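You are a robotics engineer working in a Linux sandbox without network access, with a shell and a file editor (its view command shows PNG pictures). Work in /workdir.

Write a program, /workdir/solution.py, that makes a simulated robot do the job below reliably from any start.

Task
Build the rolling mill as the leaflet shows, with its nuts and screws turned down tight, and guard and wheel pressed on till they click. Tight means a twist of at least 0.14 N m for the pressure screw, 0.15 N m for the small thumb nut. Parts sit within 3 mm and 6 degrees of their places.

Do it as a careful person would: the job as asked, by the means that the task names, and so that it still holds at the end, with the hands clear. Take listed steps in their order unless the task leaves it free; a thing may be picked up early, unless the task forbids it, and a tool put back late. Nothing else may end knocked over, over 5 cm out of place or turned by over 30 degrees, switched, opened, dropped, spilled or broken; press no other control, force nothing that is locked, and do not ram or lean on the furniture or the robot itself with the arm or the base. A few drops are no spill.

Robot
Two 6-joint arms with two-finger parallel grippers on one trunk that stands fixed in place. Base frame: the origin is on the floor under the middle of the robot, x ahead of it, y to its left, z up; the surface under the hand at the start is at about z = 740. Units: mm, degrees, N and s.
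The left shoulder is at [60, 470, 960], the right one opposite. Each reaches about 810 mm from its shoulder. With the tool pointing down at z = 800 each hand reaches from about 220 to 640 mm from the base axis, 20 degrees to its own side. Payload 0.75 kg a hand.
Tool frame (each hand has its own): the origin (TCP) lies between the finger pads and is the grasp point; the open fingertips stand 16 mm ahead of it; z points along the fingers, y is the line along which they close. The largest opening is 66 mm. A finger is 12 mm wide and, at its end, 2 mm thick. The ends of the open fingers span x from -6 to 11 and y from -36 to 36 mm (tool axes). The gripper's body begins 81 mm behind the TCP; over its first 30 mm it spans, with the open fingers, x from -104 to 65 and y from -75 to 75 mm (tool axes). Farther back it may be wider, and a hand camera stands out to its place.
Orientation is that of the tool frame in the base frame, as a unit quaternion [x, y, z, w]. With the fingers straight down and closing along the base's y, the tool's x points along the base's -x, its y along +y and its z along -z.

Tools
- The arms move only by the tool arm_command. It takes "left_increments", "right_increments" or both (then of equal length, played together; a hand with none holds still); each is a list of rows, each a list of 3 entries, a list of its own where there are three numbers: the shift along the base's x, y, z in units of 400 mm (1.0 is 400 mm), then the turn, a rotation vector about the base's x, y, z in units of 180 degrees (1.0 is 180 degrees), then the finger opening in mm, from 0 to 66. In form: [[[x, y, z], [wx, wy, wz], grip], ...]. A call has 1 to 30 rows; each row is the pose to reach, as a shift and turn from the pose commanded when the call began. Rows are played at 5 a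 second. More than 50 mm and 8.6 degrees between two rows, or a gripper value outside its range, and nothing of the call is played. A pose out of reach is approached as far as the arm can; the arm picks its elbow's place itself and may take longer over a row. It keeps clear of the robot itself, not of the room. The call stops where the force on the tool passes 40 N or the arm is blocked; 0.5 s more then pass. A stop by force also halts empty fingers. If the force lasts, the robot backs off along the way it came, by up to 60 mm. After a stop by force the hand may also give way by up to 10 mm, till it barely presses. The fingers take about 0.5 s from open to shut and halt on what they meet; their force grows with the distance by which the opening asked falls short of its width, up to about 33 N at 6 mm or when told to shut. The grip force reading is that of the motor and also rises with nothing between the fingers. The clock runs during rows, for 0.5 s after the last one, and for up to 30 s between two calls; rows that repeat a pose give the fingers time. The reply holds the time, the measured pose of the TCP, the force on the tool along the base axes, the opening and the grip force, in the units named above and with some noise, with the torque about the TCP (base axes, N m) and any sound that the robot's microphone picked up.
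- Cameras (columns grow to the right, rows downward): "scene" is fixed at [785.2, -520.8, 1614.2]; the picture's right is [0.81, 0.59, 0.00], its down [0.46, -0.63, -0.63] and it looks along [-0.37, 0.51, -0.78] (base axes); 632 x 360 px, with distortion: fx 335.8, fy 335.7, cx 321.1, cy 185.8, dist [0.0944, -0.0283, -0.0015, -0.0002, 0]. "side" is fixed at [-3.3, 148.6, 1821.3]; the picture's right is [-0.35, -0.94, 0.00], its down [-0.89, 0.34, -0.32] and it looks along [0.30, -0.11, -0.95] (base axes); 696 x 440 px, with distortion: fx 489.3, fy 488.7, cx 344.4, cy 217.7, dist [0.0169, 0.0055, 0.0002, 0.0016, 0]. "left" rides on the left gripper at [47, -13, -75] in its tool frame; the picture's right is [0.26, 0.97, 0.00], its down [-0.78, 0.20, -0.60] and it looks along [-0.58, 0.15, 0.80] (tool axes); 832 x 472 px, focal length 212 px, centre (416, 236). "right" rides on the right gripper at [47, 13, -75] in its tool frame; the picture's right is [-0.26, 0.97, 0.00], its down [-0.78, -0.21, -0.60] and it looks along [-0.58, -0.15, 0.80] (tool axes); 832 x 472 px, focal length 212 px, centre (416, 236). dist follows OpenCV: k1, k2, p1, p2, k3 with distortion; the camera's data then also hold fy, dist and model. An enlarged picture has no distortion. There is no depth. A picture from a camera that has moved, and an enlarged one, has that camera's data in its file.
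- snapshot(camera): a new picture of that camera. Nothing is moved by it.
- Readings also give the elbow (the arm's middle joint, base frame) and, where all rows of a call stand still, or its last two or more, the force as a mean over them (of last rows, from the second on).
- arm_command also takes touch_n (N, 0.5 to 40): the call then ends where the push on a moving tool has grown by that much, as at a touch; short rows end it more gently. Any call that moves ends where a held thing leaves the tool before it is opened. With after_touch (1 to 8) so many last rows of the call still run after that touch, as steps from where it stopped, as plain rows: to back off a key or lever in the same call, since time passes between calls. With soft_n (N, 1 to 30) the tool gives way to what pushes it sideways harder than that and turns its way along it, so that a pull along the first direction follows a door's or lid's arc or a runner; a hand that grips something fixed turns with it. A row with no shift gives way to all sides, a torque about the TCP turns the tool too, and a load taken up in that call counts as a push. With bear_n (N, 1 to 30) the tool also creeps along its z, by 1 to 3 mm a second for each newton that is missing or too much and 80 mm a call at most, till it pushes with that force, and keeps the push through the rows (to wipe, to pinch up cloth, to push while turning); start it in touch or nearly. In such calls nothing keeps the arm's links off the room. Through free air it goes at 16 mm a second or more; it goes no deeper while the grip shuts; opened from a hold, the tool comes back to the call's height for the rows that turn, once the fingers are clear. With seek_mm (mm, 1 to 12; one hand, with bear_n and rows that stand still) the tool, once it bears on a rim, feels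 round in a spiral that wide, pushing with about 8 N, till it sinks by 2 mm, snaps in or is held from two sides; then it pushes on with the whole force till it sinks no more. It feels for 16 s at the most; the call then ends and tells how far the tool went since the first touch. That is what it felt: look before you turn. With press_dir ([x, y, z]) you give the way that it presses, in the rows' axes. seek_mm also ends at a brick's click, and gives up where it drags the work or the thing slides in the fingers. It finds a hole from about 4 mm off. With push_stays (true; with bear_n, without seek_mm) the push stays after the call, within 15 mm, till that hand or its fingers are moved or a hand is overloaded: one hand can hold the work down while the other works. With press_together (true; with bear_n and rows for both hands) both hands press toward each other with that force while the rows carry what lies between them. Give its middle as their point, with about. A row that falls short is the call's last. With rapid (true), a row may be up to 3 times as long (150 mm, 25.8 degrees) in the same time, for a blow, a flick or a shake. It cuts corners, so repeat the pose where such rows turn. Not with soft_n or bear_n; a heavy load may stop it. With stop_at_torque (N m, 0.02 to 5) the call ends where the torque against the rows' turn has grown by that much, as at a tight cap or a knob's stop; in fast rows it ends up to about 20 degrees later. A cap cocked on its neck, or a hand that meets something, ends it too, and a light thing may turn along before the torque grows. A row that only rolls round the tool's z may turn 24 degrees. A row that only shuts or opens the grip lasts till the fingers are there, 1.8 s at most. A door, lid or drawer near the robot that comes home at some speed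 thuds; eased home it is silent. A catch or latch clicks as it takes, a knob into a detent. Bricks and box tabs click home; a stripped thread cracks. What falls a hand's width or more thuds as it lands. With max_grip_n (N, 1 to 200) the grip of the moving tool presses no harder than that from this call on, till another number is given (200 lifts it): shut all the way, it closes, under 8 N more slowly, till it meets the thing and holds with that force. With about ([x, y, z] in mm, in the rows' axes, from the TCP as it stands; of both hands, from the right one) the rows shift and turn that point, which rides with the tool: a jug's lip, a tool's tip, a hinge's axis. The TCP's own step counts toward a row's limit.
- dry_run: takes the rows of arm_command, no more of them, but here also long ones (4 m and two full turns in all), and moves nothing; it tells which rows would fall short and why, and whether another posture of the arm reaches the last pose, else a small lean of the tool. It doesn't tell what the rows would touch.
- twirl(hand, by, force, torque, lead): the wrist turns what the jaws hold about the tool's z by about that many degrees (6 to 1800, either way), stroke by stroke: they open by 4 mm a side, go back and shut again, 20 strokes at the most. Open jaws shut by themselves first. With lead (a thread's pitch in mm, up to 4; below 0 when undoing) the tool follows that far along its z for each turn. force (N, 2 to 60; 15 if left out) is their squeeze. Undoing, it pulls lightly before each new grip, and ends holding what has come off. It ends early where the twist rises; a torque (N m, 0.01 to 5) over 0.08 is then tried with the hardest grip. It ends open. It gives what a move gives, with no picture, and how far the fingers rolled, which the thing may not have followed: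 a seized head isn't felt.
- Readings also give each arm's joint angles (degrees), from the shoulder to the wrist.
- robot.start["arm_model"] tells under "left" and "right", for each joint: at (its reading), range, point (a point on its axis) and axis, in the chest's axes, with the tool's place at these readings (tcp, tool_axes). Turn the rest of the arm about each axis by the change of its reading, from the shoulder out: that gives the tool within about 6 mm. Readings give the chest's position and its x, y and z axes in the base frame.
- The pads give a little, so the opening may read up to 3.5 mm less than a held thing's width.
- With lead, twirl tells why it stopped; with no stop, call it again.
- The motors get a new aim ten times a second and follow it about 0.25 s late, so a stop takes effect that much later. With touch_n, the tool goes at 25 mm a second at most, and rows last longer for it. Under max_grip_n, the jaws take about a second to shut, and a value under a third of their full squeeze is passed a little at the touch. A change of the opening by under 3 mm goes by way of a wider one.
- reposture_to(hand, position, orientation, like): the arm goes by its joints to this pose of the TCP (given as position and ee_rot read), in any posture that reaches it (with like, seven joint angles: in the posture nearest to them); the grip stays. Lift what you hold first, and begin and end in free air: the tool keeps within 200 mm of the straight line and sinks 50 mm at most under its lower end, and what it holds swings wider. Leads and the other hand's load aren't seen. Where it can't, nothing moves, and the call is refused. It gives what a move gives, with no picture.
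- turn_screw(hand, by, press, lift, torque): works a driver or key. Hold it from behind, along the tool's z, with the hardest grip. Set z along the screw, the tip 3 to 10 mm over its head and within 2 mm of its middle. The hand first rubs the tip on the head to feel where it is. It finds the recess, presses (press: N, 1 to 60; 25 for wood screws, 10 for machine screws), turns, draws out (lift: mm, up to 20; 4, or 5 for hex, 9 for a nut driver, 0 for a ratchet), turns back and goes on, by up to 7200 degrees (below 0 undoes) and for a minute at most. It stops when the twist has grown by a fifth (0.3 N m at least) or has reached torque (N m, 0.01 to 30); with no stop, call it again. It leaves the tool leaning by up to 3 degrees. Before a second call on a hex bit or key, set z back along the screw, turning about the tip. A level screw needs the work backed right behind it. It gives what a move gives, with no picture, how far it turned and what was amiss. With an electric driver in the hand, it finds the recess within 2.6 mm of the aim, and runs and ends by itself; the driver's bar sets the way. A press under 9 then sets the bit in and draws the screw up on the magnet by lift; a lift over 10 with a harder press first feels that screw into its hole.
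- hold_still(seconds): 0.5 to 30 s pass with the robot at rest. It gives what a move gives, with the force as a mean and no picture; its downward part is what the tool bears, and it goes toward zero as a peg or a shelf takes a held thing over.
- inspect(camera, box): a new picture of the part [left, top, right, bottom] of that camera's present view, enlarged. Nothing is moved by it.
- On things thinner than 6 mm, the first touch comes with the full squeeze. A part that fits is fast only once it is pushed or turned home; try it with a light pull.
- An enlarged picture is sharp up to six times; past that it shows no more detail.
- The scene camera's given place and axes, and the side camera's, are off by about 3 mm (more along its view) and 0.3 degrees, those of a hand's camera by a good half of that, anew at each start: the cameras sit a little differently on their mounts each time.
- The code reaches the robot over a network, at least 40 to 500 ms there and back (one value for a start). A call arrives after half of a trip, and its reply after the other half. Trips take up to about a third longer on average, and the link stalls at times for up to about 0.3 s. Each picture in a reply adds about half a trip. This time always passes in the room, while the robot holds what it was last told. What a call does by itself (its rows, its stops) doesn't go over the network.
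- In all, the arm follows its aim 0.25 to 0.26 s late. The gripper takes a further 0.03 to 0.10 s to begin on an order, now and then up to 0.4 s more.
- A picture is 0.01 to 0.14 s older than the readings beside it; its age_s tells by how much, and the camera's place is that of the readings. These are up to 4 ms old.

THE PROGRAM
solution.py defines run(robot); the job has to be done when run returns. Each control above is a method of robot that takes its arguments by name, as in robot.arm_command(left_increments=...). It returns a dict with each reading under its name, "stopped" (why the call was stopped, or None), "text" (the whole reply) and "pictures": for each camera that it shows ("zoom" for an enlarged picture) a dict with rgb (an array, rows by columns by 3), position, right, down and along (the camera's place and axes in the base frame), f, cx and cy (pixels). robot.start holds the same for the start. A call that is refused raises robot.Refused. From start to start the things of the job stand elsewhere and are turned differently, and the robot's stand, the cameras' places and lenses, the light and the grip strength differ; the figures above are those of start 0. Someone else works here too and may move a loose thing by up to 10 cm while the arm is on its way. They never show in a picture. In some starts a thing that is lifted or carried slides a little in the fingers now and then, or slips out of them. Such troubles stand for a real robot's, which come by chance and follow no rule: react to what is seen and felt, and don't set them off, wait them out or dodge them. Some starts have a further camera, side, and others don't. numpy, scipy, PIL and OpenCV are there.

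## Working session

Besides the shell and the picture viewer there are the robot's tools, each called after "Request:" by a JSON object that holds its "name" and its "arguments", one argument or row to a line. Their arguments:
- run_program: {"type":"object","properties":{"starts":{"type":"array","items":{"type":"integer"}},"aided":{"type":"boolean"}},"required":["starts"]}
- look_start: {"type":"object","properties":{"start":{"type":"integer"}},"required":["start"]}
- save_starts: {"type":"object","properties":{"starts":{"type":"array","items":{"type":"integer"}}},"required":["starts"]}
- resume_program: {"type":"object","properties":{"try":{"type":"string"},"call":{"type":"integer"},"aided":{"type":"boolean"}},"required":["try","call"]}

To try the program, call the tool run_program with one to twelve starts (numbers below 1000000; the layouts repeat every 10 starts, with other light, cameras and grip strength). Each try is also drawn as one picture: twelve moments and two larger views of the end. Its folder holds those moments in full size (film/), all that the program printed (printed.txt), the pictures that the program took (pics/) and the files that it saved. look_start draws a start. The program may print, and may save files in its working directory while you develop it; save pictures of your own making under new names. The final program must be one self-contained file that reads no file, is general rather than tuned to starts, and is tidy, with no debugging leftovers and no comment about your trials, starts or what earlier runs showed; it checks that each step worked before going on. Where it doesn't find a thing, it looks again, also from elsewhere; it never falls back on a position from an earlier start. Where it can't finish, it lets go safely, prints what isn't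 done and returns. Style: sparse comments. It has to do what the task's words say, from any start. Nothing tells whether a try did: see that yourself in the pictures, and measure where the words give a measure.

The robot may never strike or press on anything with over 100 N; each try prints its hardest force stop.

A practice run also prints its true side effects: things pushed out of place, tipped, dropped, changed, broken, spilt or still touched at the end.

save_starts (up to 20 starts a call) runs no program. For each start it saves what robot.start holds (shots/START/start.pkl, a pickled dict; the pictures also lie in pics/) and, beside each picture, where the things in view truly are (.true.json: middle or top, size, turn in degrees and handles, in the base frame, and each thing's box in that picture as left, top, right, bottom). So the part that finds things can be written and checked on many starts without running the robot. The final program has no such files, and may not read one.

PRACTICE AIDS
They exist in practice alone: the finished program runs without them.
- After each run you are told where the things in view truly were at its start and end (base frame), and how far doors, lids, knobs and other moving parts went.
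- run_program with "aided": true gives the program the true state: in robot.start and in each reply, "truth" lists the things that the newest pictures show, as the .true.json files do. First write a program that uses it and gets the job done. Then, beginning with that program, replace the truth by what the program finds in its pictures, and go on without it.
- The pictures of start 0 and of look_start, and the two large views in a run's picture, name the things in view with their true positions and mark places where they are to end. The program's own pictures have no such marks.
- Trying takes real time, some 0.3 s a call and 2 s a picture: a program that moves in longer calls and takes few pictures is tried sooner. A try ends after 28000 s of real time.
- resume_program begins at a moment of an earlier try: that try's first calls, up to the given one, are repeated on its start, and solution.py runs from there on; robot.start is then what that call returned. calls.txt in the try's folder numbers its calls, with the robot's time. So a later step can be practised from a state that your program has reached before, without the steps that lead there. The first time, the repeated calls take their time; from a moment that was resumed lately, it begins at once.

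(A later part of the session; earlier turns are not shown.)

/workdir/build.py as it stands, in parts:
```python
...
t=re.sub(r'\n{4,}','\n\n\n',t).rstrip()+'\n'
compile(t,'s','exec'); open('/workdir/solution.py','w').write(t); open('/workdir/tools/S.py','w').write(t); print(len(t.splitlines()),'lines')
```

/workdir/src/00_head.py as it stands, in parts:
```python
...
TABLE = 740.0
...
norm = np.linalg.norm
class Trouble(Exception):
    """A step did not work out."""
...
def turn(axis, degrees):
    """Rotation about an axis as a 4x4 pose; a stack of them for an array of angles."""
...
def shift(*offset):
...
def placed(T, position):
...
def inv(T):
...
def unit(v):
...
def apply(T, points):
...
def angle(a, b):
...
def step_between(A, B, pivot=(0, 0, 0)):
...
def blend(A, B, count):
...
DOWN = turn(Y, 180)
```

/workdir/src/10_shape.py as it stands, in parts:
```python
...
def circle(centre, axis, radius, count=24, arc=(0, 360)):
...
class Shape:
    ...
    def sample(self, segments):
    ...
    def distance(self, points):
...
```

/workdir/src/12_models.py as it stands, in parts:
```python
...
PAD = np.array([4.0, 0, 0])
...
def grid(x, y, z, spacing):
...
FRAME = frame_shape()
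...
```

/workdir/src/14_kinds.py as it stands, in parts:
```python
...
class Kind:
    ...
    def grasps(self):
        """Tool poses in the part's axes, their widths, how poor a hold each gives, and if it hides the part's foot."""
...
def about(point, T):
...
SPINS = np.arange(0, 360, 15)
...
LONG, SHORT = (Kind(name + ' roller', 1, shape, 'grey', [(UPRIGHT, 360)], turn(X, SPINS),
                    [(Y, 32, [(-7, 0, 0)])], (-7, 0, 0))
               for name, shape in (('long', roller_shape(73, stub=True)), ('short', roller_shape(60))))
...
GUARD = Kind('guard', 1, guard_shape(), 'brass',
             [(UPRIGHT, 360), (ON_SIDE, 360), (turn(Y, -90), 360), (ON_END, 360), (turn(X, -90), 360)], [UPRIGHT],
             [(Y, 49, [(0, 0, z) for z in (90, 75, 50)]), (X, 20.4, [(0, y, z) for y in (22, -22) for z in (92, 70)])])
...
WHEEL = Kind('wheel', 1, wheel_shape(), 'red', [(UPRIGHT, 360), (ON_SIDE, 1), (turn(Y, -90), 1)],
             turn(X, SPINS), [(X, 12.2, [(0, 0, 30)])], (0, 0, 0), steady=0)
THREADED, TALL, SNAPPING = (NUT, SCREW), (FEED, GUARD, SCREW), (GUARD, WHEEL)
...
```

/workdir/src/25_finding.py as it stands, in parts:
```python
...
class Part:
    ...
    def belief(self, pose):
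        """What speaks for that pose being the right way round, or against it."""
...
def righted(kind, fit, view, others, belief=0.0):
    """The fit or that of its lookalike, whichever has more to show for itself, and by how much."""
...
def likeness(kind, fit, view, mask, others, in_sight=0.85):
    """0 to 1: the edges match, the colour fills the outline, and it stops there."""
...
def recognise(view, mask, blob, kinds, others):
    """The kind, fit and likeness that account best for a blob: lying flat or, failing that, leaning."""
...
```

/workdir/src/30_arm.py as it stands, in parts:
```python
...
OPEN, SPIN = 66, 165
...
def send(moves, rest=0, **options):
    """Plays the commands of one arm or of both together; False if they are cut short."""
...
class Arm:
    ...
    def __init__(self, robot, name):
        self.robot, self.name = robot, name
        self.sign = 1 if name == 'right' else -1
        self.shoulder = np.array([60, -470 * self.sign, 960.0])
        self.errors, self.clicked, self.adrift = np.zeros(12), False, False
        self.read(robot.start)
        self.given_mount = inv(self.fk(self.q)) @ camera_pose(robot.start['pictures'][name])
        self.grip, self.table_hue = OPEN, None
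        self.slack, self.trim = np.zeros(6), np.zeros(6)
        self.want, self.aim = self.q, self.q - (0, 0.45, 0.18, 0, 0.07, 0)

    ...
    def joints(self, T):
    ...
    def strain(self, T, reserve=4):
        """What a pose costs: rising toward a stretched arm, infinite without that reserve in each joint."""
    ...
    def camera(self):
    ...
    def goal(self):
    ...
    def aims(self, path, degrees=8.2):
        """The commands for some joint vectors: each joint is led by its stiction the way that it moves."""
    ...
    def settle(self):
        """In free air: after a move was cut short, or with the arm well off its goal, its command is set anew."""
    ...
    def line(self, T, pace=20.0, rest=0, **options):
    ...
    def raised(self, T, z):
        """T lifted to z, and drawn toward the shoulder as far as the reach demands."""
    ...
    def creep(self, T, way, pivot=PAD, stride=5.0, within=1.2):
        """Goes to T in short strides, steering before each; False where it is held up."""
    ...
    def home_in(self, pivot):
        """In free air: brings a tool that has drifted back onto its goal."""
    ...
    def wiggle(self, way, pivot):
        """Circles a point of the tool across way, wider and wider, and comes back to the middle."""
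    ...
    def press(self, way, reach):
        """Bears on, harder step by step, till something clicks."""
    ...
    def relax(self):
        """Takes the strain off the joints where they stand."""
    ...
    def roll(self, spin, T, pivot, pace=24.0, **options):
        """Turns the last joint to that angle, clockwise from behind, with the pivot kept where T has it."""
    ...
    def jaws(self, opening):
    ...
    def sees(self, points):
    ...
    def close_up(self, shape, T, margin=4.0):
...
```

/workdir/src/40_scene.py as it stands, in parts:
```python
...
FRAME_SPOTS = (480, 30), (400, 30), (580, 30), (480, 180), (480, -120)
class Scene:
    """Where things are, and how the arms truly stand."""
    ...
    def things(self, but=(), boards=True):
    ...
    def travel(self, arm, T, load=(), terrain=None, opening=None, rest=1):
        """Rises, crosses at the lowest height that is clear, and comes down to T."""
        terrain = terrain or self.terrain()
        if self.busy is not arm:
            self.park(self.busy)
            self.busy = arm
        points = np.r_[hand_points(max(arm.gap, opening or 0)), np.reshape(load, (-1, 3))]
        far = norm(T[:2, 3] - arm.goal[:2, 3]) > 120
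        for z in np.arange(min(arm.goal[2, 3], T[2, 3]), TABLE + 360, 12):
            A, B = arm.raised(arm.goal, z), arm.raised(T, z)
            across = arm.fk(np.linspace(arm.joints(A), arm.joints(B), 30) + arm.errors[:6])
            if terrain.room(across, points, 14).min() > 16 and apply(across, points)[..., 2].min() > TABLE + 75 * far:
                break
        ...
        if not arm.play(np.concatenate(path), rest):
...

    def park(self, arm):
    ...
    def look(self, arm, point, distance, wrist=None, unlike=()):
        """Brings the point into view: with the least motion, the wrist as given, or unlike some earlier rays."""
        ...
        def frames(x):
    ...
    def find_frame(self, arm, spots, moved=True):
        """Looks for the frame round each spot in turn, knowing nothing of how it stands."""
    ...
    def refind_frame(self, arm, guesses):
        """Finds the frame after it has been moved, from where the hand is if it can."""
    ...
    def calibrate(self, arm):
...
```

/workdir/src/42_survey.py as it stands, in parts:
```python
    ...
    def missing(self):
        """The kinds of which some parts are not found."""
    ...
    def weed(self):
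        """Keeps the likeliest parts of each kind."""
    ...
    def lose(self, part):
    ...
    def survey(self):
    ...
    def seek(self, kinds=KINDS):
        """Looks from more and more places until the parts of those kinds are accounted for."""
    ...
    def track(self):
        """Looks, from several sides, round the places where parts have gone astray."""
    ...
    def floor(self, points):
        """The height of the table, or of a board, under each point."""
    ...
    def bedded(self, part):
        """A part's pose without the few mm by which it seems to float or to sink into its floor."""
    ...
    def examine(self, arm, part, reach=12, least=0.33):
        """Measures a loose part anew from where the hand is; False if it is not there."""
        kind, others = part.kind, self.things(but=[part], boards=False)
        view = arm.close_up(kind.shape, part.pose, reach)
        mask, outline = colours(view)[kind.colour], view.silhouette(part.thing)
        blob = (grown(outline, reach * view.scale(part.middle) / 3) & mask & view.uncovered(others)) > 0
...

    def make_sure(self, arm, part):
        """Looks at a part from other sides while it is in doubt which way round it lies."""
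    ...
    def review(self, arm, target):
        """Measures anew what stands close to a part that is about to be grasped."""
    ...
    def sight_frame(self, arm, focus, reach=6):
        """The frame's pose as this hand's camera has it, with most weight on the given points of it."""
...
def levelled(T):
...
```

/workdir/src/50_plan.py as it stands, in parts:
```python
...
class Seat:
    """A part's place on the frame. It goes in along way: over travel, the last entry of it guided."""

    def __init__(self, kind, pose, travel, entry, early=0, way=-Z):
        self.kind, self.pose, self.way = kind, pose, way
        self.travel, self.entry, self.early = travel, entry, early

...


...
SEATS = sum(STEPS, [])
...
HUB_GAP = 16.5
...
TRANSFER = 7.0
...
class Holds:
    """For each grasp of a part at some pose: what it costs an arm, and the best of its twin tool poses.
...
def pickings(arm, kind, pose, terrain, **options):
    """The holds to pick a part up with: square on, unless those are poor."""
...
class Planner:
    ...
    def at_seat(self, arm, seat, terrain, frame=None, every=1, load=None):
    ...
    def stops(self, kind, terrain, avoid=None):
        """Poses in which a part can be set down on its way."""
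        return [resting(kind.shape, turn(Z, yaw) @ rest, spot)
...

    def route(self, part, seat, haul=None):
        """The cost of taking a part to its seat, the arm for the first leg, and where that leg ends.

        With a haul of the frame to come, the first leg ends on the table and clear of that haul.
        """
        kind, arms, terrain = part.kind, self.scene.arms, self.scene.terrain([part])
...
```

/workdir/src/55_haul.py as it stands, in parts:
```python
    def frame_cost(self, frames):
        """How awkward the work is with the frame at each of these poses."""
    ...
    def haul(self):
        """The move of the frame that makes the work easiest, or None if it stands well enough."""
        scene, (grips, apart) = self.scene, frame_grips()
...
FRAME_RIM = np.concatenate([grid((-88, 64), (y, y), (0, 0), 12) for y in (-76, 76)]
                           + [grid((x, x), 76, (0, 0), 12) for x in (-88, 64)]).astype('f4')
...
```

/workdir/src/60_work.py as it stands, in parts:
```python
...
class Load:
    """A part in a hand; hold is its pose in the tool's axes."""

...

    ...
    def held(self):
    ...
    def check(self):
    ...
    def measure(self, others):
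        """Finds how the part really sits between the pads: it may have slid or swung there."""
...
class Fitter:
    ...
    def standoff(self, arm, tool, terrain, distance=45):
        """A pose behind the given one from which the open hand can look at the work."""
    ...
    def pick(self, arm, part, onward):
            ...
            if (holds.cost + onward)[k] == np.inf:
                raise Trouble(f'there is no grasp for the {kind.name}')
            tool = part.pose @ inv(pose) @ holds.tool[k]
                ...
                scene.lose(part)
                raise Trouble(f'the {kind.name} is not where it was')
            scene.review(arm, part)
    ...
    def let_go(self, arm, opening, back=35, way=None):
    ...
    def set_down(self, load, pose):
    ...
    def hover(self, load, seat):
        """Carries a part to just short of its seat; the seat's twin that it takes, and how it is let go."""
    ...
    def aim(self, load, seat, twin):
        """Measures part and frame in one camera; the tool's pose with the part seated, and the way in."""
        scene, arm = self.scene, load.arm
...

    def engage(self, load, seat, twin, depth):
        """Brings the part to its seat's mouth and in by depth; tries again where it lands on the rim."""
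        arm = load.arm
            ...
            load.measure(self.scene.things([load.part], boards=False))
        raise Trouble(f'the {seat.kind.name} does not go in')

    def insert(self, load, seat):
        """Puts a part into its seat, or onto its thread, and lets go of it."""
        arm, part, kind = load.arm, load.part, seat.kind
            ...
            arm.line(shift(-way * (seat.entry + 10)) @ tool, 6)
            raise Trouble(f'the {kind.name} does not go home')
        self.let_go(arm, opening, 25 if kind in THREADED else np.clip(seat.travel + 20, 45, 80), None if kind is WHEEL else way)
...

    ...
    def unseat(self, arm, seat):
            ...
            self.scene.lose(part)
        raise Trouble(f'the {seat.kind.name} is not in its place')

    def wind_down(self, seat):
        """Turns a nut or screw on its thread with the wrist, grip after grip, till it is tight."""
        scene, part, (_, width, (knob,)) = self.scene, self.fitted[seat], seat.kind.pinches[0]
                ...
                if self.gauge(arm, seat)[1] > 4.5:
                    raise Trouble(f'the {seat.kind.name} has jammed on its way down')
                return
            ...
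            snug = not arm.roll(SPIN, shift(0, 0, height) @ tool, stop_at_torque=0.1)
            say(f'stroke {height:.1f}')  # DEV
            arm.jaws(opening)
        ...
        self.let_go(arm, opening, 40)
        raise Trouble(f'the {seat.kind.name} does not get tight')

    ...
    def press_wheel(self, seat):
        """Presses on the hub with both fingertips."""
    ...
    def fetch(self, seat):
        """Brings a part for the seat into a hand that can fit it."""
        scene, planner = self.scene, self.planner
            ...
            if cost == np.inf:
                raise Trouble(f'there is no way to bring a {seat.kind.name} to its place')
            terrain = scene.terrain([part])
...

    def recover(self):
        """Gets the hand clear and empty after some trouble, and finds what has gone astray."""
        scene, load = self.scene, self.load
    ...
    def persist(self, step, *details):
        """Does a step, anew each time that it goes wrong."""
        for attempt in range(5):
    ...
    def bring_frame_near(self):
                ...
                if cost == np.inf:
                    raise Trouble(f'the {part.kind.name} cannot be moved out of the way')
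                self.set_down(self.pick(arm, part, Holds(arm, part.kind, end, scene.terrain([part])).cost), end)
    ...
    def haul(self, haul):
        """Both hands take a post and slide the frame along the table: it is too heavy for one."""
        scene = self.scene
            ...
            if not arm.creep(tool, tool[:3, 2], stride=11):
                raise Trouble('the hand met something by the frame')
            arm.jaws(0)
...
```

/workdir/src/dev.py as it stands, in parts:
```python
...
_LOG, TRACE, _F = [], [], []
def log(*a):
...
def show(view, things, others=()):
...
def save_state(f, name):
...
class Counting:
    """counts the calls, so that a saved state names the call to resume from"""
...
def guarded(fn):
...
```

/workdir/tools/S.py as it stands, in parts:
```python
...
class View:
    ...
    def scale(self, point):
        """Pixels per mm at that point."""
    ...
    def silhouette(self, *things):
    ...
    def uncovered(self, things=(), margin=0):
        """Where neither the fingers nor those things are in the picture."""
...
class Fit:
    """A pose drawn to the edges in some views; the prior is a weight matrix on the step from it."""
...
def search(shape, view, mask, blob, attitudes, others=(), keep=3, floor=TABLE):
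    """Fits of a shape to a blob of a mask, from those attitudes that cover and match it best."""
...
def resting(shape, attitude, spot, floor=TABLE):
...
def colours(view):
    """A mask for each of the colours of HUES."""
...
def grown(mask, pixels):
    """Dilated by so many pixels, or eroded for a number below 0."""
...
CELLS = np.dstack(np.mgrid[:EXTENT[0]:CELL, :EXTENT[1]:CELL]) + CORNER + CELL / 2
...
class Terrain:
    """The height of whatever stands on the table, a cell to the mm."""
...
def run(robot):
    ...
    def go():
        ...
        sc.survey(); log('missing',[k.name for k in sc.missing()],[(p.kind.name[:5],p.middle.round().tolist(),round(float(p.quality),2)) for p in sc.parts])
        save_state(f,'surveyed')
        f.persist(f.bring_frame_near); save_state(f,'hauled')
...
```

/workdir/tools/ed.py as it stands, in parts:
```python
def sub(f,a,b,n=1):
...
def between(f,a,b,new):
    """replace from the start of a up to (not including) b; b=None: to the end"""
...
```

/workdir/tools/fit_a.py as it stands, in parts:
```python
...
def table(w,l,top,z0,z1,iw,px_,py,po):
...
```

```bash
cd /workdir; cat > /tmp/e.py <<'EOF'
import sys; sys.path.insert(0,'/workdir/tools')
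from ed import *
sub('30_arm.py','''        self.grip, self.table_hue = OPEN, None
''','''        self.grip, self.table_hue = OPEN, None
        self.bound_for, self.mishaps = self.pose, []
''')
sub('40_scene.py','''        far = norm(T[:2, 3] - arm.goal[:2, 3]) > 120
''','''        arm.bound_for = T
        least = TABLE + (75 + 20 * len(arm.mishaps)) * (norm(T[:2, 3] - arm.goal[:2, 3]) > 120)
''')
sub('40_scene.py','''.min() > TABLE + 75 * far:''','''.min() > least:''')
between('42_survey.py','''        view = arm.close_up(kind.shape, part.pose, reach)
        mask, outline''','''        log('  examine\'''','''        view = arm.close_up(kind.shape, part.pose, reach)
        fit = Fit(kind.shape, part.pose, [view], reach / 2, others)
        if FRAME.distance(apply(inv(self.frame), part.middle)) < 30 and part.middle[2] > TABLE + 55:
            quality = 0.8 * fit.score * (fit.seen > 0.2)
        else:
            mask, outline = colours(view)[kind.colour], view.silhouette(part.thing)
            blob = (grown(outline, reach * view.scale(part.middle) / 3) & mask & view.uncovered(others)) > 0
            if blob.sum() < 50:
                return False
            lowest = apply(part.pose, kind.shape.corners)[:, 2].min()
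            fits = search(kind.shape, view, mask, blob, [placed(part.pose, 0)], others, 1, lowest) + [fit]
            quality, fit = max(((likeness(kind, fit, view, mask, others), fit) for fit in fits), key=first)
            again = recognise(view, mask, blob, [kind], others) if quality < 0.58 else None
            if again and again[2] > 1.1 * quality:
                _, fit, quality = again
''')
sub('00_head.py','''norm = np.linalg.norm
''','''norm, first = np.linalg.norm, operator.itemgetter(0)
''')
sub('00_head.py','import itertools\n','import itertools\nimport operator\n')

between('50_plan.py','class Seat:','    def short(','''class Seat:
    """A part's place on the frame. It goes in along way: over travel, the last entry of it guided.

    It may be let go early by so much; a thread stops it that far short.
    """

    def __init__(self, kind, pose, travel, entry, early=0, thread=0, way=-Z):
        self.kind, self.pose, self.way = kind, pose, way
        self.travel, self.entry, self.early, self.thread = travel, entry, early, thread

''')
sub('50_plan.py','128), 13, 13)','128), 13, 13, thread=6.5)')
sub('50_plan.py','109.2), 22.3, 22.3)','109.2), 22.3, 22.3, thread=8)')
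sub('50_plan.py','((0, 10), (180, -6))','((0, 10), (180, -2.5))')
sub('50_plan.py','''        if askew:
            tools = placed(turn(Z, askew) @ tools, tools[..., :3, 3])
''','''        for T in arm.mishaps:
            cost += 3 * (alike(tools, T) & (norm(tools[..., :2, 3] - T[:2, 3], axis=-1) < 50))
        if askew:
            tools = placed(turn(Z, askew) @ tools, apply(tools, PAD)) @ shift(-PAD)
''')
sub('50_plan.py','''            cost[((tools[..., :3, :3] * near[:3, :3]).sum((2, 3)) < 2.85)] = np.inf''','''            cost[~alike(tools, near)] = np.inf''')
sub('00_head.py','''def heading(T):''','''def alike(A, B):
    """Whether two attitudes differ by less than about 22 degrees."""
    return (A[..., :3, :3] * B[..., :3, :3]).sum((-1, -2)) > 2.85


def heading(T):''')
sub('25_finding.py','''        alike = self.pose[:3, axis] @ pose[:3, axis]
        return min(self.lead, 60) * np.sign(alike) * (abs(alike) > 0.7)''','''        along = self.pose[:3, axis] @ pose[:3, axis]
        return min(self.lead, 60) * np.sign(along) * (abs(along) > 0.7)''')
between('50_plan.py','    def at_seat(',None,'''    def at_seat(self, arm, seat, terrain, frame=None, every=1, load=None):
        frame = self.scene.frame if frame is None else frame
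        back = -frame[:3, :3] @ seat.way * (seat.travel - seat.thread + 20)
        holds = Holds(arm, seat.kind, frame @ seat.short(seat.thread), terrain, back, seat.early, every, load=load)
        if not load:
            holds.cost += 4 * seat.kind.grasps[3][::every] + 5 * bool(seat.thread) * (1 + holds.tool[:, 2, 2])
        return holds

    def free_spots(self, radius, terrain, keep_clear, depth):
        """Places on level ground with room for that radius, spread over what the arms reach."""
        points = CELLS[::3, ::3].reshape(-1, 2)
        floors = self.scene.floor(points[:, None] + circle((0, 0, 0), Z, radius + 4, 8)[:, :2])
        room = np.array([terrain.height(points, radius + margin) < floors[:, 0] + height
                         for margin, height in ((4, 1), (10, 1), (25, 20), (45, 50), (75, 90))])
        able = (room[0] & (np.ptp(floors, axis=1) == 0) & (abs(points[:, 1]) < 500)
                & (sample(self.scene.inland, points) > radius + 20))
        if keep_clear is not None:
            able &= KDTree(keep_clear[:, :2]).query(points)[0] > radius + 25
            able &= Delaunay(keep_clear[keep_clear[:, 2] < TABLE + 1, :2]).find_simplex(points) < 0
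        reach = np.transpose([norm(points - arm.shoulder[:2], axis=1) for arm in self.scene.arms])
        base = np.where(able, abs(reach - 450).min(1) / 100 - 2 * room.sum(0) + (floors[:, 0] > TABLE), np.inf)
        spots = []
        for wish in ((520, 520), (470, 630), (630, 470), (545, 620), (620, 545), (440, 1100), (1100, 440)) * depth:
            cost = base + (np.maximum(reach - wish, 0) ** 2).sum(1) / 900
            if cost.min() < np.inf:
                spots.append(np.r_[points[cost.argmin()], floors[cost.argmin(), 0]])
                base[norm(points - spots[-1][:2], axis=1) < 28] = np.inf
        return spots

    def stops(self, kind, terrain, keep_clear=None, depth=1, rests=None):
        """Poses in which a part can be set down on its way."""
        shape, stops = kind.shape, []
        for rest, yaws in rests or kind.rests[:kind.steady]:
            corners = apply(resting(shape, rest, (0, 0), 0), shape.corners)
            foot = corners[corners[:, 2] < (40 if keep_clear is None else np.inf), :2]
            stops += [resting(shape, turn(Z, yaw) @ rest, spot, spot[2]) for yaw in range(0, yaws, 30)
                      for spot in self.free_spots(int(norm(foot, axis=1).max()), terrain, keep_clear, depth)]
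        return [T for T in stops if terrain.room(T, shape.points[::5], 4) > -1]

    def route(self, part, seat, keep_clear=None, frame=None):
        """The cost of taking a part to its seat, the arm for the first leg, and where that leg ends.

        With some points to keep clear, the first leg ends on the table and away from them.
        """
        kind, arms, terrain = part.kind, self.scene.arms, self.scene.terrain([part])
        pose, poor = self.scene.bedded(part), kind.grasps[2]
        site = (terrain, None) if frame is None else (Terrain(self.scene.backdrop, []), frame)
        routes = [(np.inf, None, None)]
        if keep_clear is None:
            routes += [(np.min(pickings(arm, kind, pose, terrain).cost + poor + self.at_seat(arm, seat, *site).cost),
                        arm, seat) for arm in arms]
        every = len(poor) // 350 * 2 + 1
        for depth, enough in ((1, TRANSFER + 4), (4, 4 * TRANSFER + 4)):
            if min(routes, key=first)[0] < enough:
                break
            start = np.array([pickings(arm, kind, pose, terrain, every=every).cost + poor[::every] for arm in arms])
            end = np.array([self.at_seat(arm, seat, *site, every).cost + poor[::every] for arm in arms])
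            stops = self.stops(kind, terrain, keep_clear, depth) if start.min() < np.inf else []
            if stops:
                halts = np.array([[Holds(arm, kind, T, terrain, every=every).cost for arm in arms] for T in stops])
                to_go = (halts + end).min((1, 2)) + TRANSFER
                onward = (halts + to_go[:, None, None]).min(0) + poor[::every]
                to_go = np.minimum(to_go, (halts + onward).min((1, 2)) + TRANSFER)
                totals = (halts + start).min(2) + np.minimum(to_go, np.inf if keep_clear is None else 50)[:, None]
                stop, arm = np.unravel_index(totals.argmin(), totals.shape)
                routes.append((totals.min(), arms[arm], stops[stop]))
        return min(routes, key=first)
''')
sub('50_plan.py','''            stops += [resting(shape, turn(Z, yaw) @ rest, spot, spot[2]) for yaw in range(0, yaws, 30)
                      for spot in self.free_spots(int(norm(foot, axis=1).max()), terrain, keep_clear, depth)]''','''            stops += [resting(shape, turn(Z, yaw) @ rest, spot, spot[2])
                      for spot in self.free_spots(int(norm(foot, axis=1).max()), terrain, keep_clear, depth)
                      for yaw in range(0, yaws, 30)]''')
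sub('55_haul.py','''    def haul(self):
        """The move of the frame that makes the work easiest, or None if it stands well enough."""''','''    def haul(self, gain):
        """The move of the frame that makes the work easiest, or None if none gains that much."""''')
sub('55_haul.py','self.frame_cost(scene.frame[None])[0] - 5, None','self.frame_cost(scene.frame[None])[0] - gain, None')

between('60_work.py','class Load:','''    @property
    def pose(self):''','''class Load:
    """A part in a hand; hold is its pose in the tool's axes."""

    def __init__(self, arm, part, hold, width):
        self.arm, self.part, self.hold, self.width = arm, part, hold, width
        self.kind, self.shape, self.origin = part.kind, part.kind.shape, part.pose

''')
between('60_work.py','''        view = self.arm.close_up(self.shape, self.pose, 7)''','''    def standoff(''','''        kind, shape, view = self.kind, self.shape, self.arm.close_up(self.shape, self.pose, 9)
        axes, self.part.pose = np.kron(np.eye(2), view.tool[:3, :3]), view.tool @ self.hold
        prior = axes @ np.diag(np.array([0.7, 4, 0.7, 3, 1, 2.5]) ** -2) @ axes.T
        fit = Fit(shape, self.part.pose, [view], 4, others, prior)
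        if fit.score < 0.85 * kind.clearest or norm(step_between(self.part.pose, fit.pose)[:3]) > 3:
            slips = itertools.product((0, 9, -9, 20, -20), ((0, 0), (0, 6), (6, 2), (-6, 2)))
            starts = [shift(x, 0, z) @ about(PAD + 8 * Z, turn(Y, slant)) @ self.hold for slant, (x, z) in slips]
            fits = [fit] + [Fit(shape, view.tool @ hold, [view], 5, others, prior) for hold in starts]
            mask, in_sight = colours(view)[kind.colour], 0.8 * max(fit.seen, 0.1)
            fit = max(fits, key=lambda f: likeness(kind, f, view, mask, others, in_sight) + 0.02 * (f is fits[0]))
        fit, self.part.lead = righted(kind, fit, view, others, self.part.belief(fit.pose))
        log('  held', self.kind.name, fit.score, fit.seen, step_between(self.hold, inv(view.tool) @ fit.pose, self.shape.centre), self.arm.gap)  # DEV
        show(view, [(self.shape, fit.pose)], others)  # DEV
        self.hold, self.part.pose = inv(view.tool) @ fit.pose, fit.pose


# Where a nut or screw stands between the pads while it is turned, in the tool's axes.
AXLE = np.array([3.0, 0, 11])
# How far to the sides of the aim a part is tried in turn: along the camera's view, and across it.
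RETRIES = (0, 0), (0, 0), (1.2, 0), (-1.2, 0), (0, 1), (0, -1), (2.2, 0)


class Fitter:
    def __init__(self, robot):
        self.robot, self.scene = robot, Scene(robot)
        self.planner, self.load = Planner(self.scene), None
        self.fitted, self.clicked, self.hauls = {}, False, 0
        _F.append(self)  # DEV

''')
between('60_work.py','''    def pick(self''','''    def let_go(''','''    def approach(self, arm, part, onward):
        """Looks at a part from behind the grasp that suits both how it lies and the onward costs."""
        scene, kind, seen_from = self.scene, part.kind, None
        for attempt in range(6):
            terrain, pose = scene.terrain([part]), scene.bedded(part)
            choices = [pickings(arm, kind, pose, terrain)]
            if seen_from is not None:
                choices.append(pickings(arm, kind, pose, terrain, near=seen_from))
            costs = np.array([holds.cost + kind.grasps[2] + onward - (2 + attempt) * k for k, holds in enumerate(choices)])
            stay, k = np.unravel_index(costs.argmin(), costs.shape)
            if costs[stay, k] == np.inf:
                break
            holds = choices[stay]
            tool = part.pose @ inv(pose) @ holds.tool[k]
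            if stay:
                log('pick', arm.name, kind.name, part.middle, 'cost', holds.cost[k], kind.grasps[2][k], onward[k], 'tilt', angle(tool[:3, 2], -Z), 'open', holds.opening[k], kind.grasps[1][k], 'askew', holds.askew, 'lead', part.lead)  # DEV
                return tool, kind.grasps[1][k], holds.opening[k], holds.askew
            scene.travel(arm, self.standoff(arm, tool, scene.terrain()), opening=OPEN, rest=3)
            if not scene.examine(arm, part):
                scene.lose(part)
                raise Trouble(f'the {kind.name} is not where it was')
            scene.review(arm, part)
            seen_from = tool if attempt or scene.make_sure(arm, part) else None
        raise Trouble(f'there is no grasp for the {kind.name}')

    def pick(self, arm, part, onward):
        tool, width, opening, askew = self.approach(arm, part, onward)
        way, arm.grip = tool[:3, 2], opening
        depth = 16 - apply(inv(tool) @ part.pose, part.kind.shape.corners)[:, 2].min()
        before = shift(-way * (min(depth, 22) + 12)) @ tool
        arm.line(before, 10, rest=2)
        if not arm.creep(tool, way, PAD + 10 * Z, 7):
            arm.line(before, 8, rest=1)
            raise Trouble(f'the hand met something by the {part.kind.name}')
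        hold = inv(arm.pose) @ about(apply(tool, PAD), turn(Z, askew)) @ part.pose
        load = Load(arm, part, shift(0, -(inv(arm.pose) @ tool)[1, 3], 0) @ hold, width)
        arm.jaws(0)
        log('  gap', arm.gap, arm.force)  # DEV
        if not load.held:
            self.let_go(arm, max(opening, arm.gap + 6))
            raise Trouble(f'the fingers have missed the {part.kind.name}')
        self.load = load
        arm.line(shift(part.way_out) @ arm.goal, 8, rest=1)
        load.check()
        part.way_out = 40 * Z
        return load

''')
between('60_work.py','''    def aim(self''','''    def press_wheel(''','''    def aim(self, load, seat, twin):
        """Measures part and frame in one camera; the tool's pose with the part seated, and the way in."""
        load.part.pose = load.pose
        mouth = apply(seat.short(seat.entry - 5), load.shape.centre * (1, 1, 0) + grid(28, 40, 12, 99))
        frame = self.scene.sight_frame(load.arm, mouth)
        return frame @ seat.pose @ twin @ inv(load.hold), frame[:3, :3] @ seat.way

    def engage(self, load, seat, twin, depth):
        """Brings the part to its seat's mouth and in by depth; tries again where it lands on the rim."""
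        arm, others = load.arm, self.scene.things([load.part], boards=False)

        def inside():
            log('  engage', seat.kind.name, along, across, 'in', seat.entry - (tool - arm.pose)[:3, 3] @ way, 'of', depth, step_between(tool, arm.pose, foot)[3:] @ np.c_[np.cross(side, way), side], arm.force)  # DEV
            return seat.entry - (tool - arm.pose)[:3, 3] @ way > depth - 3

        for along, across in RETRIES:
            tool, way = self.aim(load, seat, twin)
            foot = load.hold[:3, 3]
            side = unit(np.cross(way, apply(tool, foot) - apply(tool, arm.given_mount[:3, 3])))
            offset = along * np.cross(side, way) + across * side
            if seat.kind is GUARD:
                offset = 1.5 * (offset - self.scene.frame[:3, 0])
            if arm.creep(shift(offset - way * (seat.entry + 2.5)) @ tool, way, foot, within=0.7):
                arm.line(shift(way * (depth + 4)) @ arm.goal, 3, rest=1)
                if not inside():
                    arm.wiggle(way, foot)
            if inside():
                return tool, way
            left = (tool - arm.pose)[:3, 3] @ way
            arm.line(shift(-way * (max(left, seat.entry) + 14)) @ tool, 6, rest=3)
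            arm.settle()
            load.measure(others)
        raise Trouble(f'the {seat.kind.name} does not go in')

    def insert(self, load, seat):
        """Puts a part into its seat, or onto its thread, and lets go of it."""
        arm, part, kind = load.arm, load.part, seat.kind
        twin, opening, early = self.hover(load, seat)
        arm.clicked, rest = False, early + seat.thread
        tool, way = self.engage(load, seat, twin, min(9, seat.entry - rest))
        arm.line(shift(way * (2 * (not early) - rest)) @ tool, 6, rest=2)
        if kind in SNAPPING:
            arm.press(way, 16 if kind is GUARD else 4)
            arm.relax()
        short = step_between(load.pose, tool @ load.hold)[3:] @ way
        log('  in', kind.name, 'early', early, 'short', short, step_between(tool, arm.pose, load.hold[:3, 3]), arm.force, arm.clicked)  # DEV
        if load.held and (short > rest + 7 or kind is GUARD and not arm.clicked):
            arm.line(shift(-way * (seat.travel + 12)) @ tool, 6)
            raise Trouble(f'the {kind.name} does not go home')
        back = np.clip(seat.travel + 20, 45, 80) - 20 * bool(seat.thread)
        self.let_go(arm, opening, back, None if kind is WHEEL else way)
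        part.seat, part.quality, self.fitted[seat], self.clicked = seat.pose @ twin, 2, part, arm.clicked
        part.pose = self.scene.frame @ part.seat
        arm.jaws(OPEN)
        if kind is GUARD and not arm.clicked:
            self.unseat(seat)

    def sight_seated(self, arm, seat):
        """The frame's pose in this hand's camera, and the fit of the part in a seat, slid along its way in."""
        scene, part, shape = self.scene, self.fitted[seat], seat.kind.shape
        frame = scene.sight_frame(arm, apply(part.seat, shape.centre + grid(30, 40, 20, 99)))
        others = [(FRAME, frame)] + [(p.kind.shape, frame @ p.seat) for p in self.fitted.values() if p is not part]
        view = arm.close_up(shape, frame @ shift(-6 * seat.way) @ part.seat, 14)
        loose = abs(seat.way) + X * (seat.kind in (LONG, SHORT))
        axes = np.kron(np.eye(2), frame[:3, :3])
        prior = axes @ np.diag(np.r_[0.3, 0.3, 0.3, 8 * (1 - loose)]) @ axes.T
        fits = [Fit(shape, frame @ shift(-rise * seat.way) @ part.seat, [view], 3.5, others, prior)
                for rise in np.arange(0, min(seat.entry, 20) + 5, 4)]
        fit = max(fits, key=lambda fit: fit.score * (fit.seen > 0.2))
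        show(view, [(shape, fit.pose)], others)  # DEV
        log('gauge', seat.kind.name, np.array([f.score for f in fits]), fit.seen, step_between(part.seat, inv(frame) @ fit.pose, shape.centre), 'ray', angle(fit.pose[:3, 3] - view.pose[:3, 3], -Z))  # DEV
        return frame, fit

    def gauge(self, seat, most):
        """The frame's pose, and how far the part of a seat stands proud; it is loose again if by more than most."""
        scene, part, arm, centre = self.scene, self.fitted[seat], self.scene.busy, seat.kind.shape.centre
        middle, way = apply(scene.frame @ part.seat, centre), scene.frame[:3, :3] @ seat.way
        rays, best = [way], 0
        for attempt in range(4):
            if attempt and not scene.look(arm, middle, 135 + seat.kind.shape.radius, unlike=rays):
                break
            rays.append(middle - arm.camera[:3, 3])
            if not attempt and (angle(rays[-1], way) < 12 or not arm.sees(middle[None]).all()):
                continue
            frame, fit = self.sight_seated(arm, seat)
            height = -step_between(part.seat, inv(frame) @ fit.pose, centre)[3:] @ seat.way
            clear = fit.score * (fit.seen > 0.2) / seat.kind.clearest
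            if clear > (0.55 if attempt else 0.65) and -5 < height < most:
                return frame, height
            if clear > best:
                best, part.pose = clear, fit.pose
        self.unseat(seat)

    def unseat(self, seat):
        log('UNSEAT', seat.kind.name)  # DEV
        part = self.fitted.pop(seat)
        part.seat, part.quality, part.lead = None, 0.6, 0.0
        part.way_out = -self.scene.frame[:3, :3] @ seat.way * (seat.travel + 15)
        raise Trouble(f'the {seat.kind.name} is not in its place')

    def wind_down(self, seat):
        """Turns a nut or screw on its thread with the wrist, grip after grip, till it is tight."""
        scene, part, (_, width, (knob,)) = self.scene, self.fitted[seat], seat.kind.pinches[0]
        grips, opening = shift(knob) @ DOWN @ turn(Z, SPINS) @ shift(-AXLE), width + 12
        above = scene.frame @ seat.short(seat.entry + 20) @ grips
        arm = min(scene.arms, key=lambda arm: arm.strain(above, 0).min() + (arm is not scene.busy))
        k = abs(arm.joints(above)[:, 5] - arm.want[5]).argmin()
        scene.travel(arm, above[k], opening=opening + 10, rest=3)
        frame, height = self.gauge(seat, seat.entry - 1.5)
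        if arm.bound_for is not above[k] and norm(arm.goal - above[k]) > 1:
            scene.travel(arm, above[k], opening=opening + 10, rest=3)
        tool, snug, arm.grip = frame @ seat.pose @ grips[k], False, opening
        def say(what): log('  ', what, arm.reply['clock'], 'q7', arm.q[5], 'gap', arm.gap, 'F', arm.force, 'T', arm.torque[2], 'off', step_between(tool, arm.pose, AXLE)[3:], 'lag', (arm.want - arm.q)[5])  # DEV
        arm.creep(shift(0, 0, height) @ tool, -Z, AXLE, 9, 2)
        for stroke in range(int(height) + 6):
            arm.roll(-SPIN, shift(0, 0, height) @ tool, AXLE)
            arm.home_in(AXLE)
            arm.jaws(0)
            if not Load(arm, part, None, width).held:
                break
            if snug and self.tighten(arm, shift(0, 0, height) @ tool):
                self.let_go(arm, opening, 35)
                arm.jaws(OPEN)
                return self.confirm_down(seat)
            height = max(min(height, seat.thread + 1) - 1, 0)
            snug = not arm.roll(SPIN, shift(0, 0, height - 5 * (stroke == 0)) @ tool, AXLE, stop_at_torque=0.11)
            say(f'stroke {height:.1f}')  # DEV
            arm.jaws(opening)
            arm.settle()
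        self.let_go(arm, opening, 40)
        raise Trouble(f'the {seat.kind.name} does not get tight')

    def tighten(self, arm, T):
        """Turns on slowly; True once the twist is well over that asked for, or all that the pads can pass on."""
        twists = [0.0] * 3
        for spin in range(7, 200, 7):
            arm.roll(spin - SPIN, T, AXLE, 3, rest=2)
            twists.append(-arm.torque @ T[:3, 2])
            tight = min(twists[-2:]) > 0.3 or min(twists[-4:]) > 0.19
            if tight or spin > 70 and max(twists[-3:]) < 0.15:
                break
        log('   twists', np.array(twists[3:]))  # DEV
        return tight

    def confirm_down(self, seat):
        if self.gauge(seat, seat.entry)[1] > 4:
            raise Trouble(f'the {seat.kind.name} has jammed on its way down')

''')
sub('60_work.py','''        if arm.bound_for is not above[k] and norm(arm.goal - above[k]) > 1:''','''        if norm(arm.goal - above[k]) > 1:''')
between('60_work.py','''        scene.travel(arm, out @ tools[k], opening=HUB_GAP''',None,'''        for _ in range(2):
            scene.travel(arm, out @ tools[k], opening=HUB_GAP, rest=3)
            frame = scene.sight_frame(arm, grid((40, 95), 45, (20, 110), 99))
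            tool, way, arm.clicked = frame @ pushes[k], frame[:3, :3] @ seat.way, False
            arm.creep(shift(-way * 10) @ tool, way, (0, 0, 16))
            arm.line(tool, 3, rest=1)
            arm.press(way, 20)
            log('  pressed', step_between(tool, arm.pose), arm.force, arm.clicked)  # DEV
            arm.line(out @ tool, 8, rest=2)
            if arm.clicked:
                return
            arm.jaws(OPEN)
            self.gauge(seat, seat.entry)
        self.unseat(seat)

    def fetch(self, seat):
        """Brings a part for the seat into a hand that can fit it."""
        scene, planner = self.scene, self.planner
        for _ in range(6):
            if all(part.seat is not None for part in scene.parts if part.kind is seat.kind):
                scene.seek([seat.kind])
            scene.weed()
            loose = [part for part in scene.parts if part.kind is seat.kind and part.seat is None]
            if not loose:
                raise Trouble(f'a {seat.kind.name} was not found')
            loose = [part for part in loose if norm(part.way_out - 40 * Z)] or loose
            cost, arm, end, part = min(((*planner.route(part, seat), part) for part in loose), key=first)
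            if cost == np.inf:
                for part in loose:
                    self.make_room(part)
                break
            terrain = scene.terrain([part])
            log('route', seat.kind.name, cost, arm.name, 'seat' if end is seat else end[:3, 3], arm.reply['clock'])  # DEV
            if end is seat:
                return self.pick(arm, part, planner.at_seat(arm, seat, terrain).cost)
            self.set_down(self.pick(arm, part, Holds(arm, part.kind, end, terrain).cost), end)
        raise Trouble(f'there is no way to bring a {seat.kind.name} to its place')

    def make_room(self, part):
        """Takes a closer look at a part that no hand gets at, and moves a neighbour that is in the way."""
        scene = self.scene

        def effort(*but):
            terrain = scene.terrain([part, *but])
            return min(pickings(arm, part.kind, scene.bedded(part), terrain).cost.min() for arm in scene.arms)

        arm = min(scene.arms, key=lambda arm: norm(part.middle - arm.shoulder))
        if part not in scene.parts or not scene.look(arm, part.middle, 150 + part.kind.shape.radius):
            return
        if not scene.examine(arm, part):
            return scene.lose(part)
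        scene.review(arm, part)
        for other in [p for p in scene.parts if p is not part and p.seat is None and p.kind.steady]:
            if norm(other.middle - part.middle) < 130 and effort(other) < effort() - 3:
                return self.clear_away(other, np.r_[part.middle[:2], TABLE] + grid(50, 50, (0, 0), 25))

    def clear_away(self, part, keep_clear, frame=None):
        seat = next(seat for seat in SEATS if seat.kind is part.kind and seat not in self.fitted)
        cost, arm, end = self.planner.route(part, seat, keep_clear, frame)
        if cost == np.inf:
            raise Trouble(f'the {part.kind.name} cannot be moved out of the way')
        self.set_down(self.pick(arm, part, Holds(arm, part.kind, end, self.scene.terrain([part])).cost), end)

    def recover(self):
        """Gets the hand clear and empty after some trouble, and finds what has gone astray."""
        scene, load, arm = self.scene, self.load, self.scene.busy
        if load and not load.held:
            load.part.pose, self.load = load.pose, None
            scene.lose(load.part)
        if arm:
            arm.mishaps.append(arm.bound_for)
            for _ in range(2):
                if arm.line(arm.raised(arm.goal, min(arm.goal[2, 3] + 40, TABLE + 260)), 10, rest=3):
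                    break
            arm.settle()
        if scene.unsure:
            free = [arm for arm in scene.arms if not self.load or arm is not self.load.arm]
            scene.find_frame(max(free, key=lambda arm: arm is scene.busy), [scene.frame[:2, 3], *FRAME_SPOTS])
        if self.load:
            self.put_aside(self.load)
        scene.track()

    def put_aside(self, load):
        """Sets a part down as it rests best, or back where it was, or else as it happens to be held."""
        kind, terrain, planner = load.kind, self.scene.terrain([load.part]), self.planner
        origin = [load.origin] * bool(norm((load.origin - self.scene.frame)[:2, 3]) > 110)
        anyhow = [(placed(DOWN @ load.hold, 0), 360)]
        for stops in (planner.stops(kind, terrain) + origin, planner.stops(kind, terrain, depth=4),
                      planner.stops(kind, terrain, rests=anyhow)):
            costs = [Holds(load.arm, kind, T, terrain, load=load).cost[0] + norm((T - load.pose)[:3, 3]) / 100
                     - 9 * (T is load.origin and kind in (LONG, SHORT)) for T in stops]
            if min(costs, default=np.inf) < np.inf:
                return self.set_down(load, stops[np.argmin(costs)])
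        raise Trouble(f'there is no place to put the {kind.name} down')

    def persist(self, step, *details):
        """Does a step, anew each time that it goes wrong."""
        for attempt in range(8):
            try:
                if attempt:
                    self.recover()
                step(*details)
            except (Trouble, self.robot.Refused, np.linalg.LinAlgError) as trouble:
                log('TROUBLE', trouble)  # DEV
                last = trouble
            else:
                for arm in self.scene.arms:
                    arm.mishaps.clear()
                return
        raise Trouble(last)

    def fit(self, seat):
        if seat not in self.fitted:
            self.insert(self.fetch(seat), seat)
        if seat.thread:
            self.wind_down(seat)
        elif seat.kind not in SNAPPING:
            self.gauge(seat, 3.5)
        elif not self.clicked:
            self.press_wheel(seat)

    def bring_frame_near(self):
        self.scene.weed()
        while self.hauls < 4 and (haul := self.planner.haul(5 + 9 * self.hauls)):
            swept = np.r_[haul.swept, apply(haul.end, FRAME_RIM * 1.3)]
            for part in haul.in_way:
                self.clear_away(part, swept[swept[:, 2] < TABLE + 2 * part.kind.shape.radius + 15], haul.end)
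            self.haul(haul)
            self.hauls += 1

    def haul(self, haul):
        """Both hands take a post and slide the frame along the table: it is too heavy for one."""
        scene, gripping = self.scene, []
        try:
            for arm, grip in sorted(zip(scene.arms, haul.grips), key=lambda hand: hand[0] is not scene.busy):
                scene.busy = arm
                scene.travel(arm, self.standoff(arm, scene.frame @ grip, scene.terrain()), opening=OPEN, rest=3)
                tool, arm.grip = scene.sight_frame(arm, grip[:3, 3] + grid(45, 45, 40, 99)) @ grip, 44
                gripping.append(arm)
                arm.line(tool @ shift(0, 0, -38), 10, rest=2)
                if not arm.creep(tool, tool[:3, 2], stride=11, within=2):
                    raise Trouble('the hand met something by the frame')
                arm.jaws(0)
                log('  gap', arm.gap, arm.force)  # DEV
            count = int(norm(step_between(scene.frame, haul.end) / [3, 3, 3, 5, 5, 5])) + 1
            moves = blend(scene.frame, haul.end, count) @ inv(scene.frame)
            paths = {arm: arm.joints(moves @ arm.goal) for arm in scene.arms}
            for chunk in np.array_split(np.arange(count), count // 5 + 1):
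                done = send({arm: arm.aims(paths[arm][chunk]) for arm in scene.arms})
                log('   haul', *[(step_between(arm.goal, arm.pose), arm.force, arm.gap) for arm in scene.arms])  # DEV
                if not done:
                    break
            guess = levelled(scene.arms[1].pose @ inv(haul.grips[1]))
        finally:
            for arm in gripping:
                arm.relax()
            for arm in gripping:
                self.let_go(arm, 44, 45)
            last = scene.busy
            scene.park(next((arm for arm in gripping if arm is not last), None))
            scene.busy = last
        last.jaws(OPEN)
        scene.refind_frame(last, [guess, haul.end])

    def get_bearings(self):
        """Finds the frame, works out from it how each arm truly stands, and surveys the table."""
        scene = self.scene
        for arm in scene.arms:
            scene.park(arm)
        for arm in scene.arms:
            scene.find_frame(arm, [T[:2, 3] for T in scene.frames[-1:]] + list(FRAME_SPOTS), moved=not scene.frames)
            scene.calibrate(arm)
        scene.survey()

    def leave(self):
        """Ends with the hands empty and clear of the work."""
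        if self.load:
            self.persist(self.recover)
        self.persist(lambda: self.scene.park(self.scene.busy))
''')
open('/workdir/src/90_run.py','w').write('''

def run(robot):
    fitter, left = Fitter(robot), list(SEATS)
    try:
        fitter.persist(fitter.get_bearings)
        with contextlib.suppress(Trouble):
            fitter.persist(fitter.bring_frame_near)
        while left:
            fitter.persist(fitter.fit, left[0])
            del left[0]
        print('The rolling mill is built.')
    except Trouble as trouble:
        print(f'Stopped: {trouble}. Not done:', ', '.join(seat.kind.name for seat in left))
    with contextlib.suppress(Trouble):
        fitter.leave()
''')
sub('00_head.py','import copy\n','import contextlib\nimport copy\n')
sub('dev.py','''p.seat, p.spread) for p in sc.parts]''','''p.seat, p.spread) for p in sc.parts], leads=[p.lead for p in sc.parts]''')
sub('dev.py','''    f.fitted = {SEATS''','''    for p, lead in zip(sc.parts, s.get('leads', [])): p.lead = lead
    f.fitted = {SEATS''')
open('/workdir/mains/m7.py','w').write('''

def run(robot):
    f=Fitter(Counting(robot)); sc=f.scene
    def go():
        f.persist(f.get_bearings); log('missing',[k.name for k in sc.missing()],[(p.kind.name[:5],p.middle.round().tolist(),round(float(p.quality),2),round(float(min(p.lead,999)))) for p in sc.parts])
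        save_state(f,'surveyed')
        try: f.persist(f.bring_frame_near)
        except Trouble as t: log('FAILED haul',t)
        save_state(f,'hauled'); fails=0
        for i,seat in enumerate(SEATS):
            try: f.persist(f.fit,seat); log('DONE',i,seat.kind.name,max(a.reply['clock'] for a in sc.arms))
            except Trouble as t:
                log('FAILED',i,seat.kind.name,t); print('FAILED',i,t); fails+=1; save_state(f,f'failed{i}')
                if fails>1 or i<6: break
                f.recover()
        f.leave(); print('END',len(f.fitted),fails)
    guarded(go)
''')
EOF
python3 /tmp/e.py; cat build.py; python3 build.py mains/m7.py; python3 tools/lint.py -u
```

```text
"""build.py [main.py] -> solution.py with dev logging; build.py final -> tidy file"""
import sys,glob,re
final=sys.argv[1:]==['final']; fs=sorted(glob.glob('/workdir/src/[0-9]*.py'))
if not final: fs=fs[:1]+['/workdir/src/dev.py']+fs[1:]+sys.argv[1:]
t=''.join(open(f).read() for f in fs)
if final: t=''.join(l for l in t.splitlines(True) if not l.rstrip().endswith('# DEV'))
t=re.sub(r'\n{4,}','\n\n\n',t).rstrip()+'\n'
compile(t,'s','exec'); open('/workdir/solution.py','w').write(t); open('/workdir/tools/S.py','w').write(t); print(len(t.splitlines()),'lines')
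2461 lines
unused what in trace
unused None in guarded
never used load_state
never used THREADED
```

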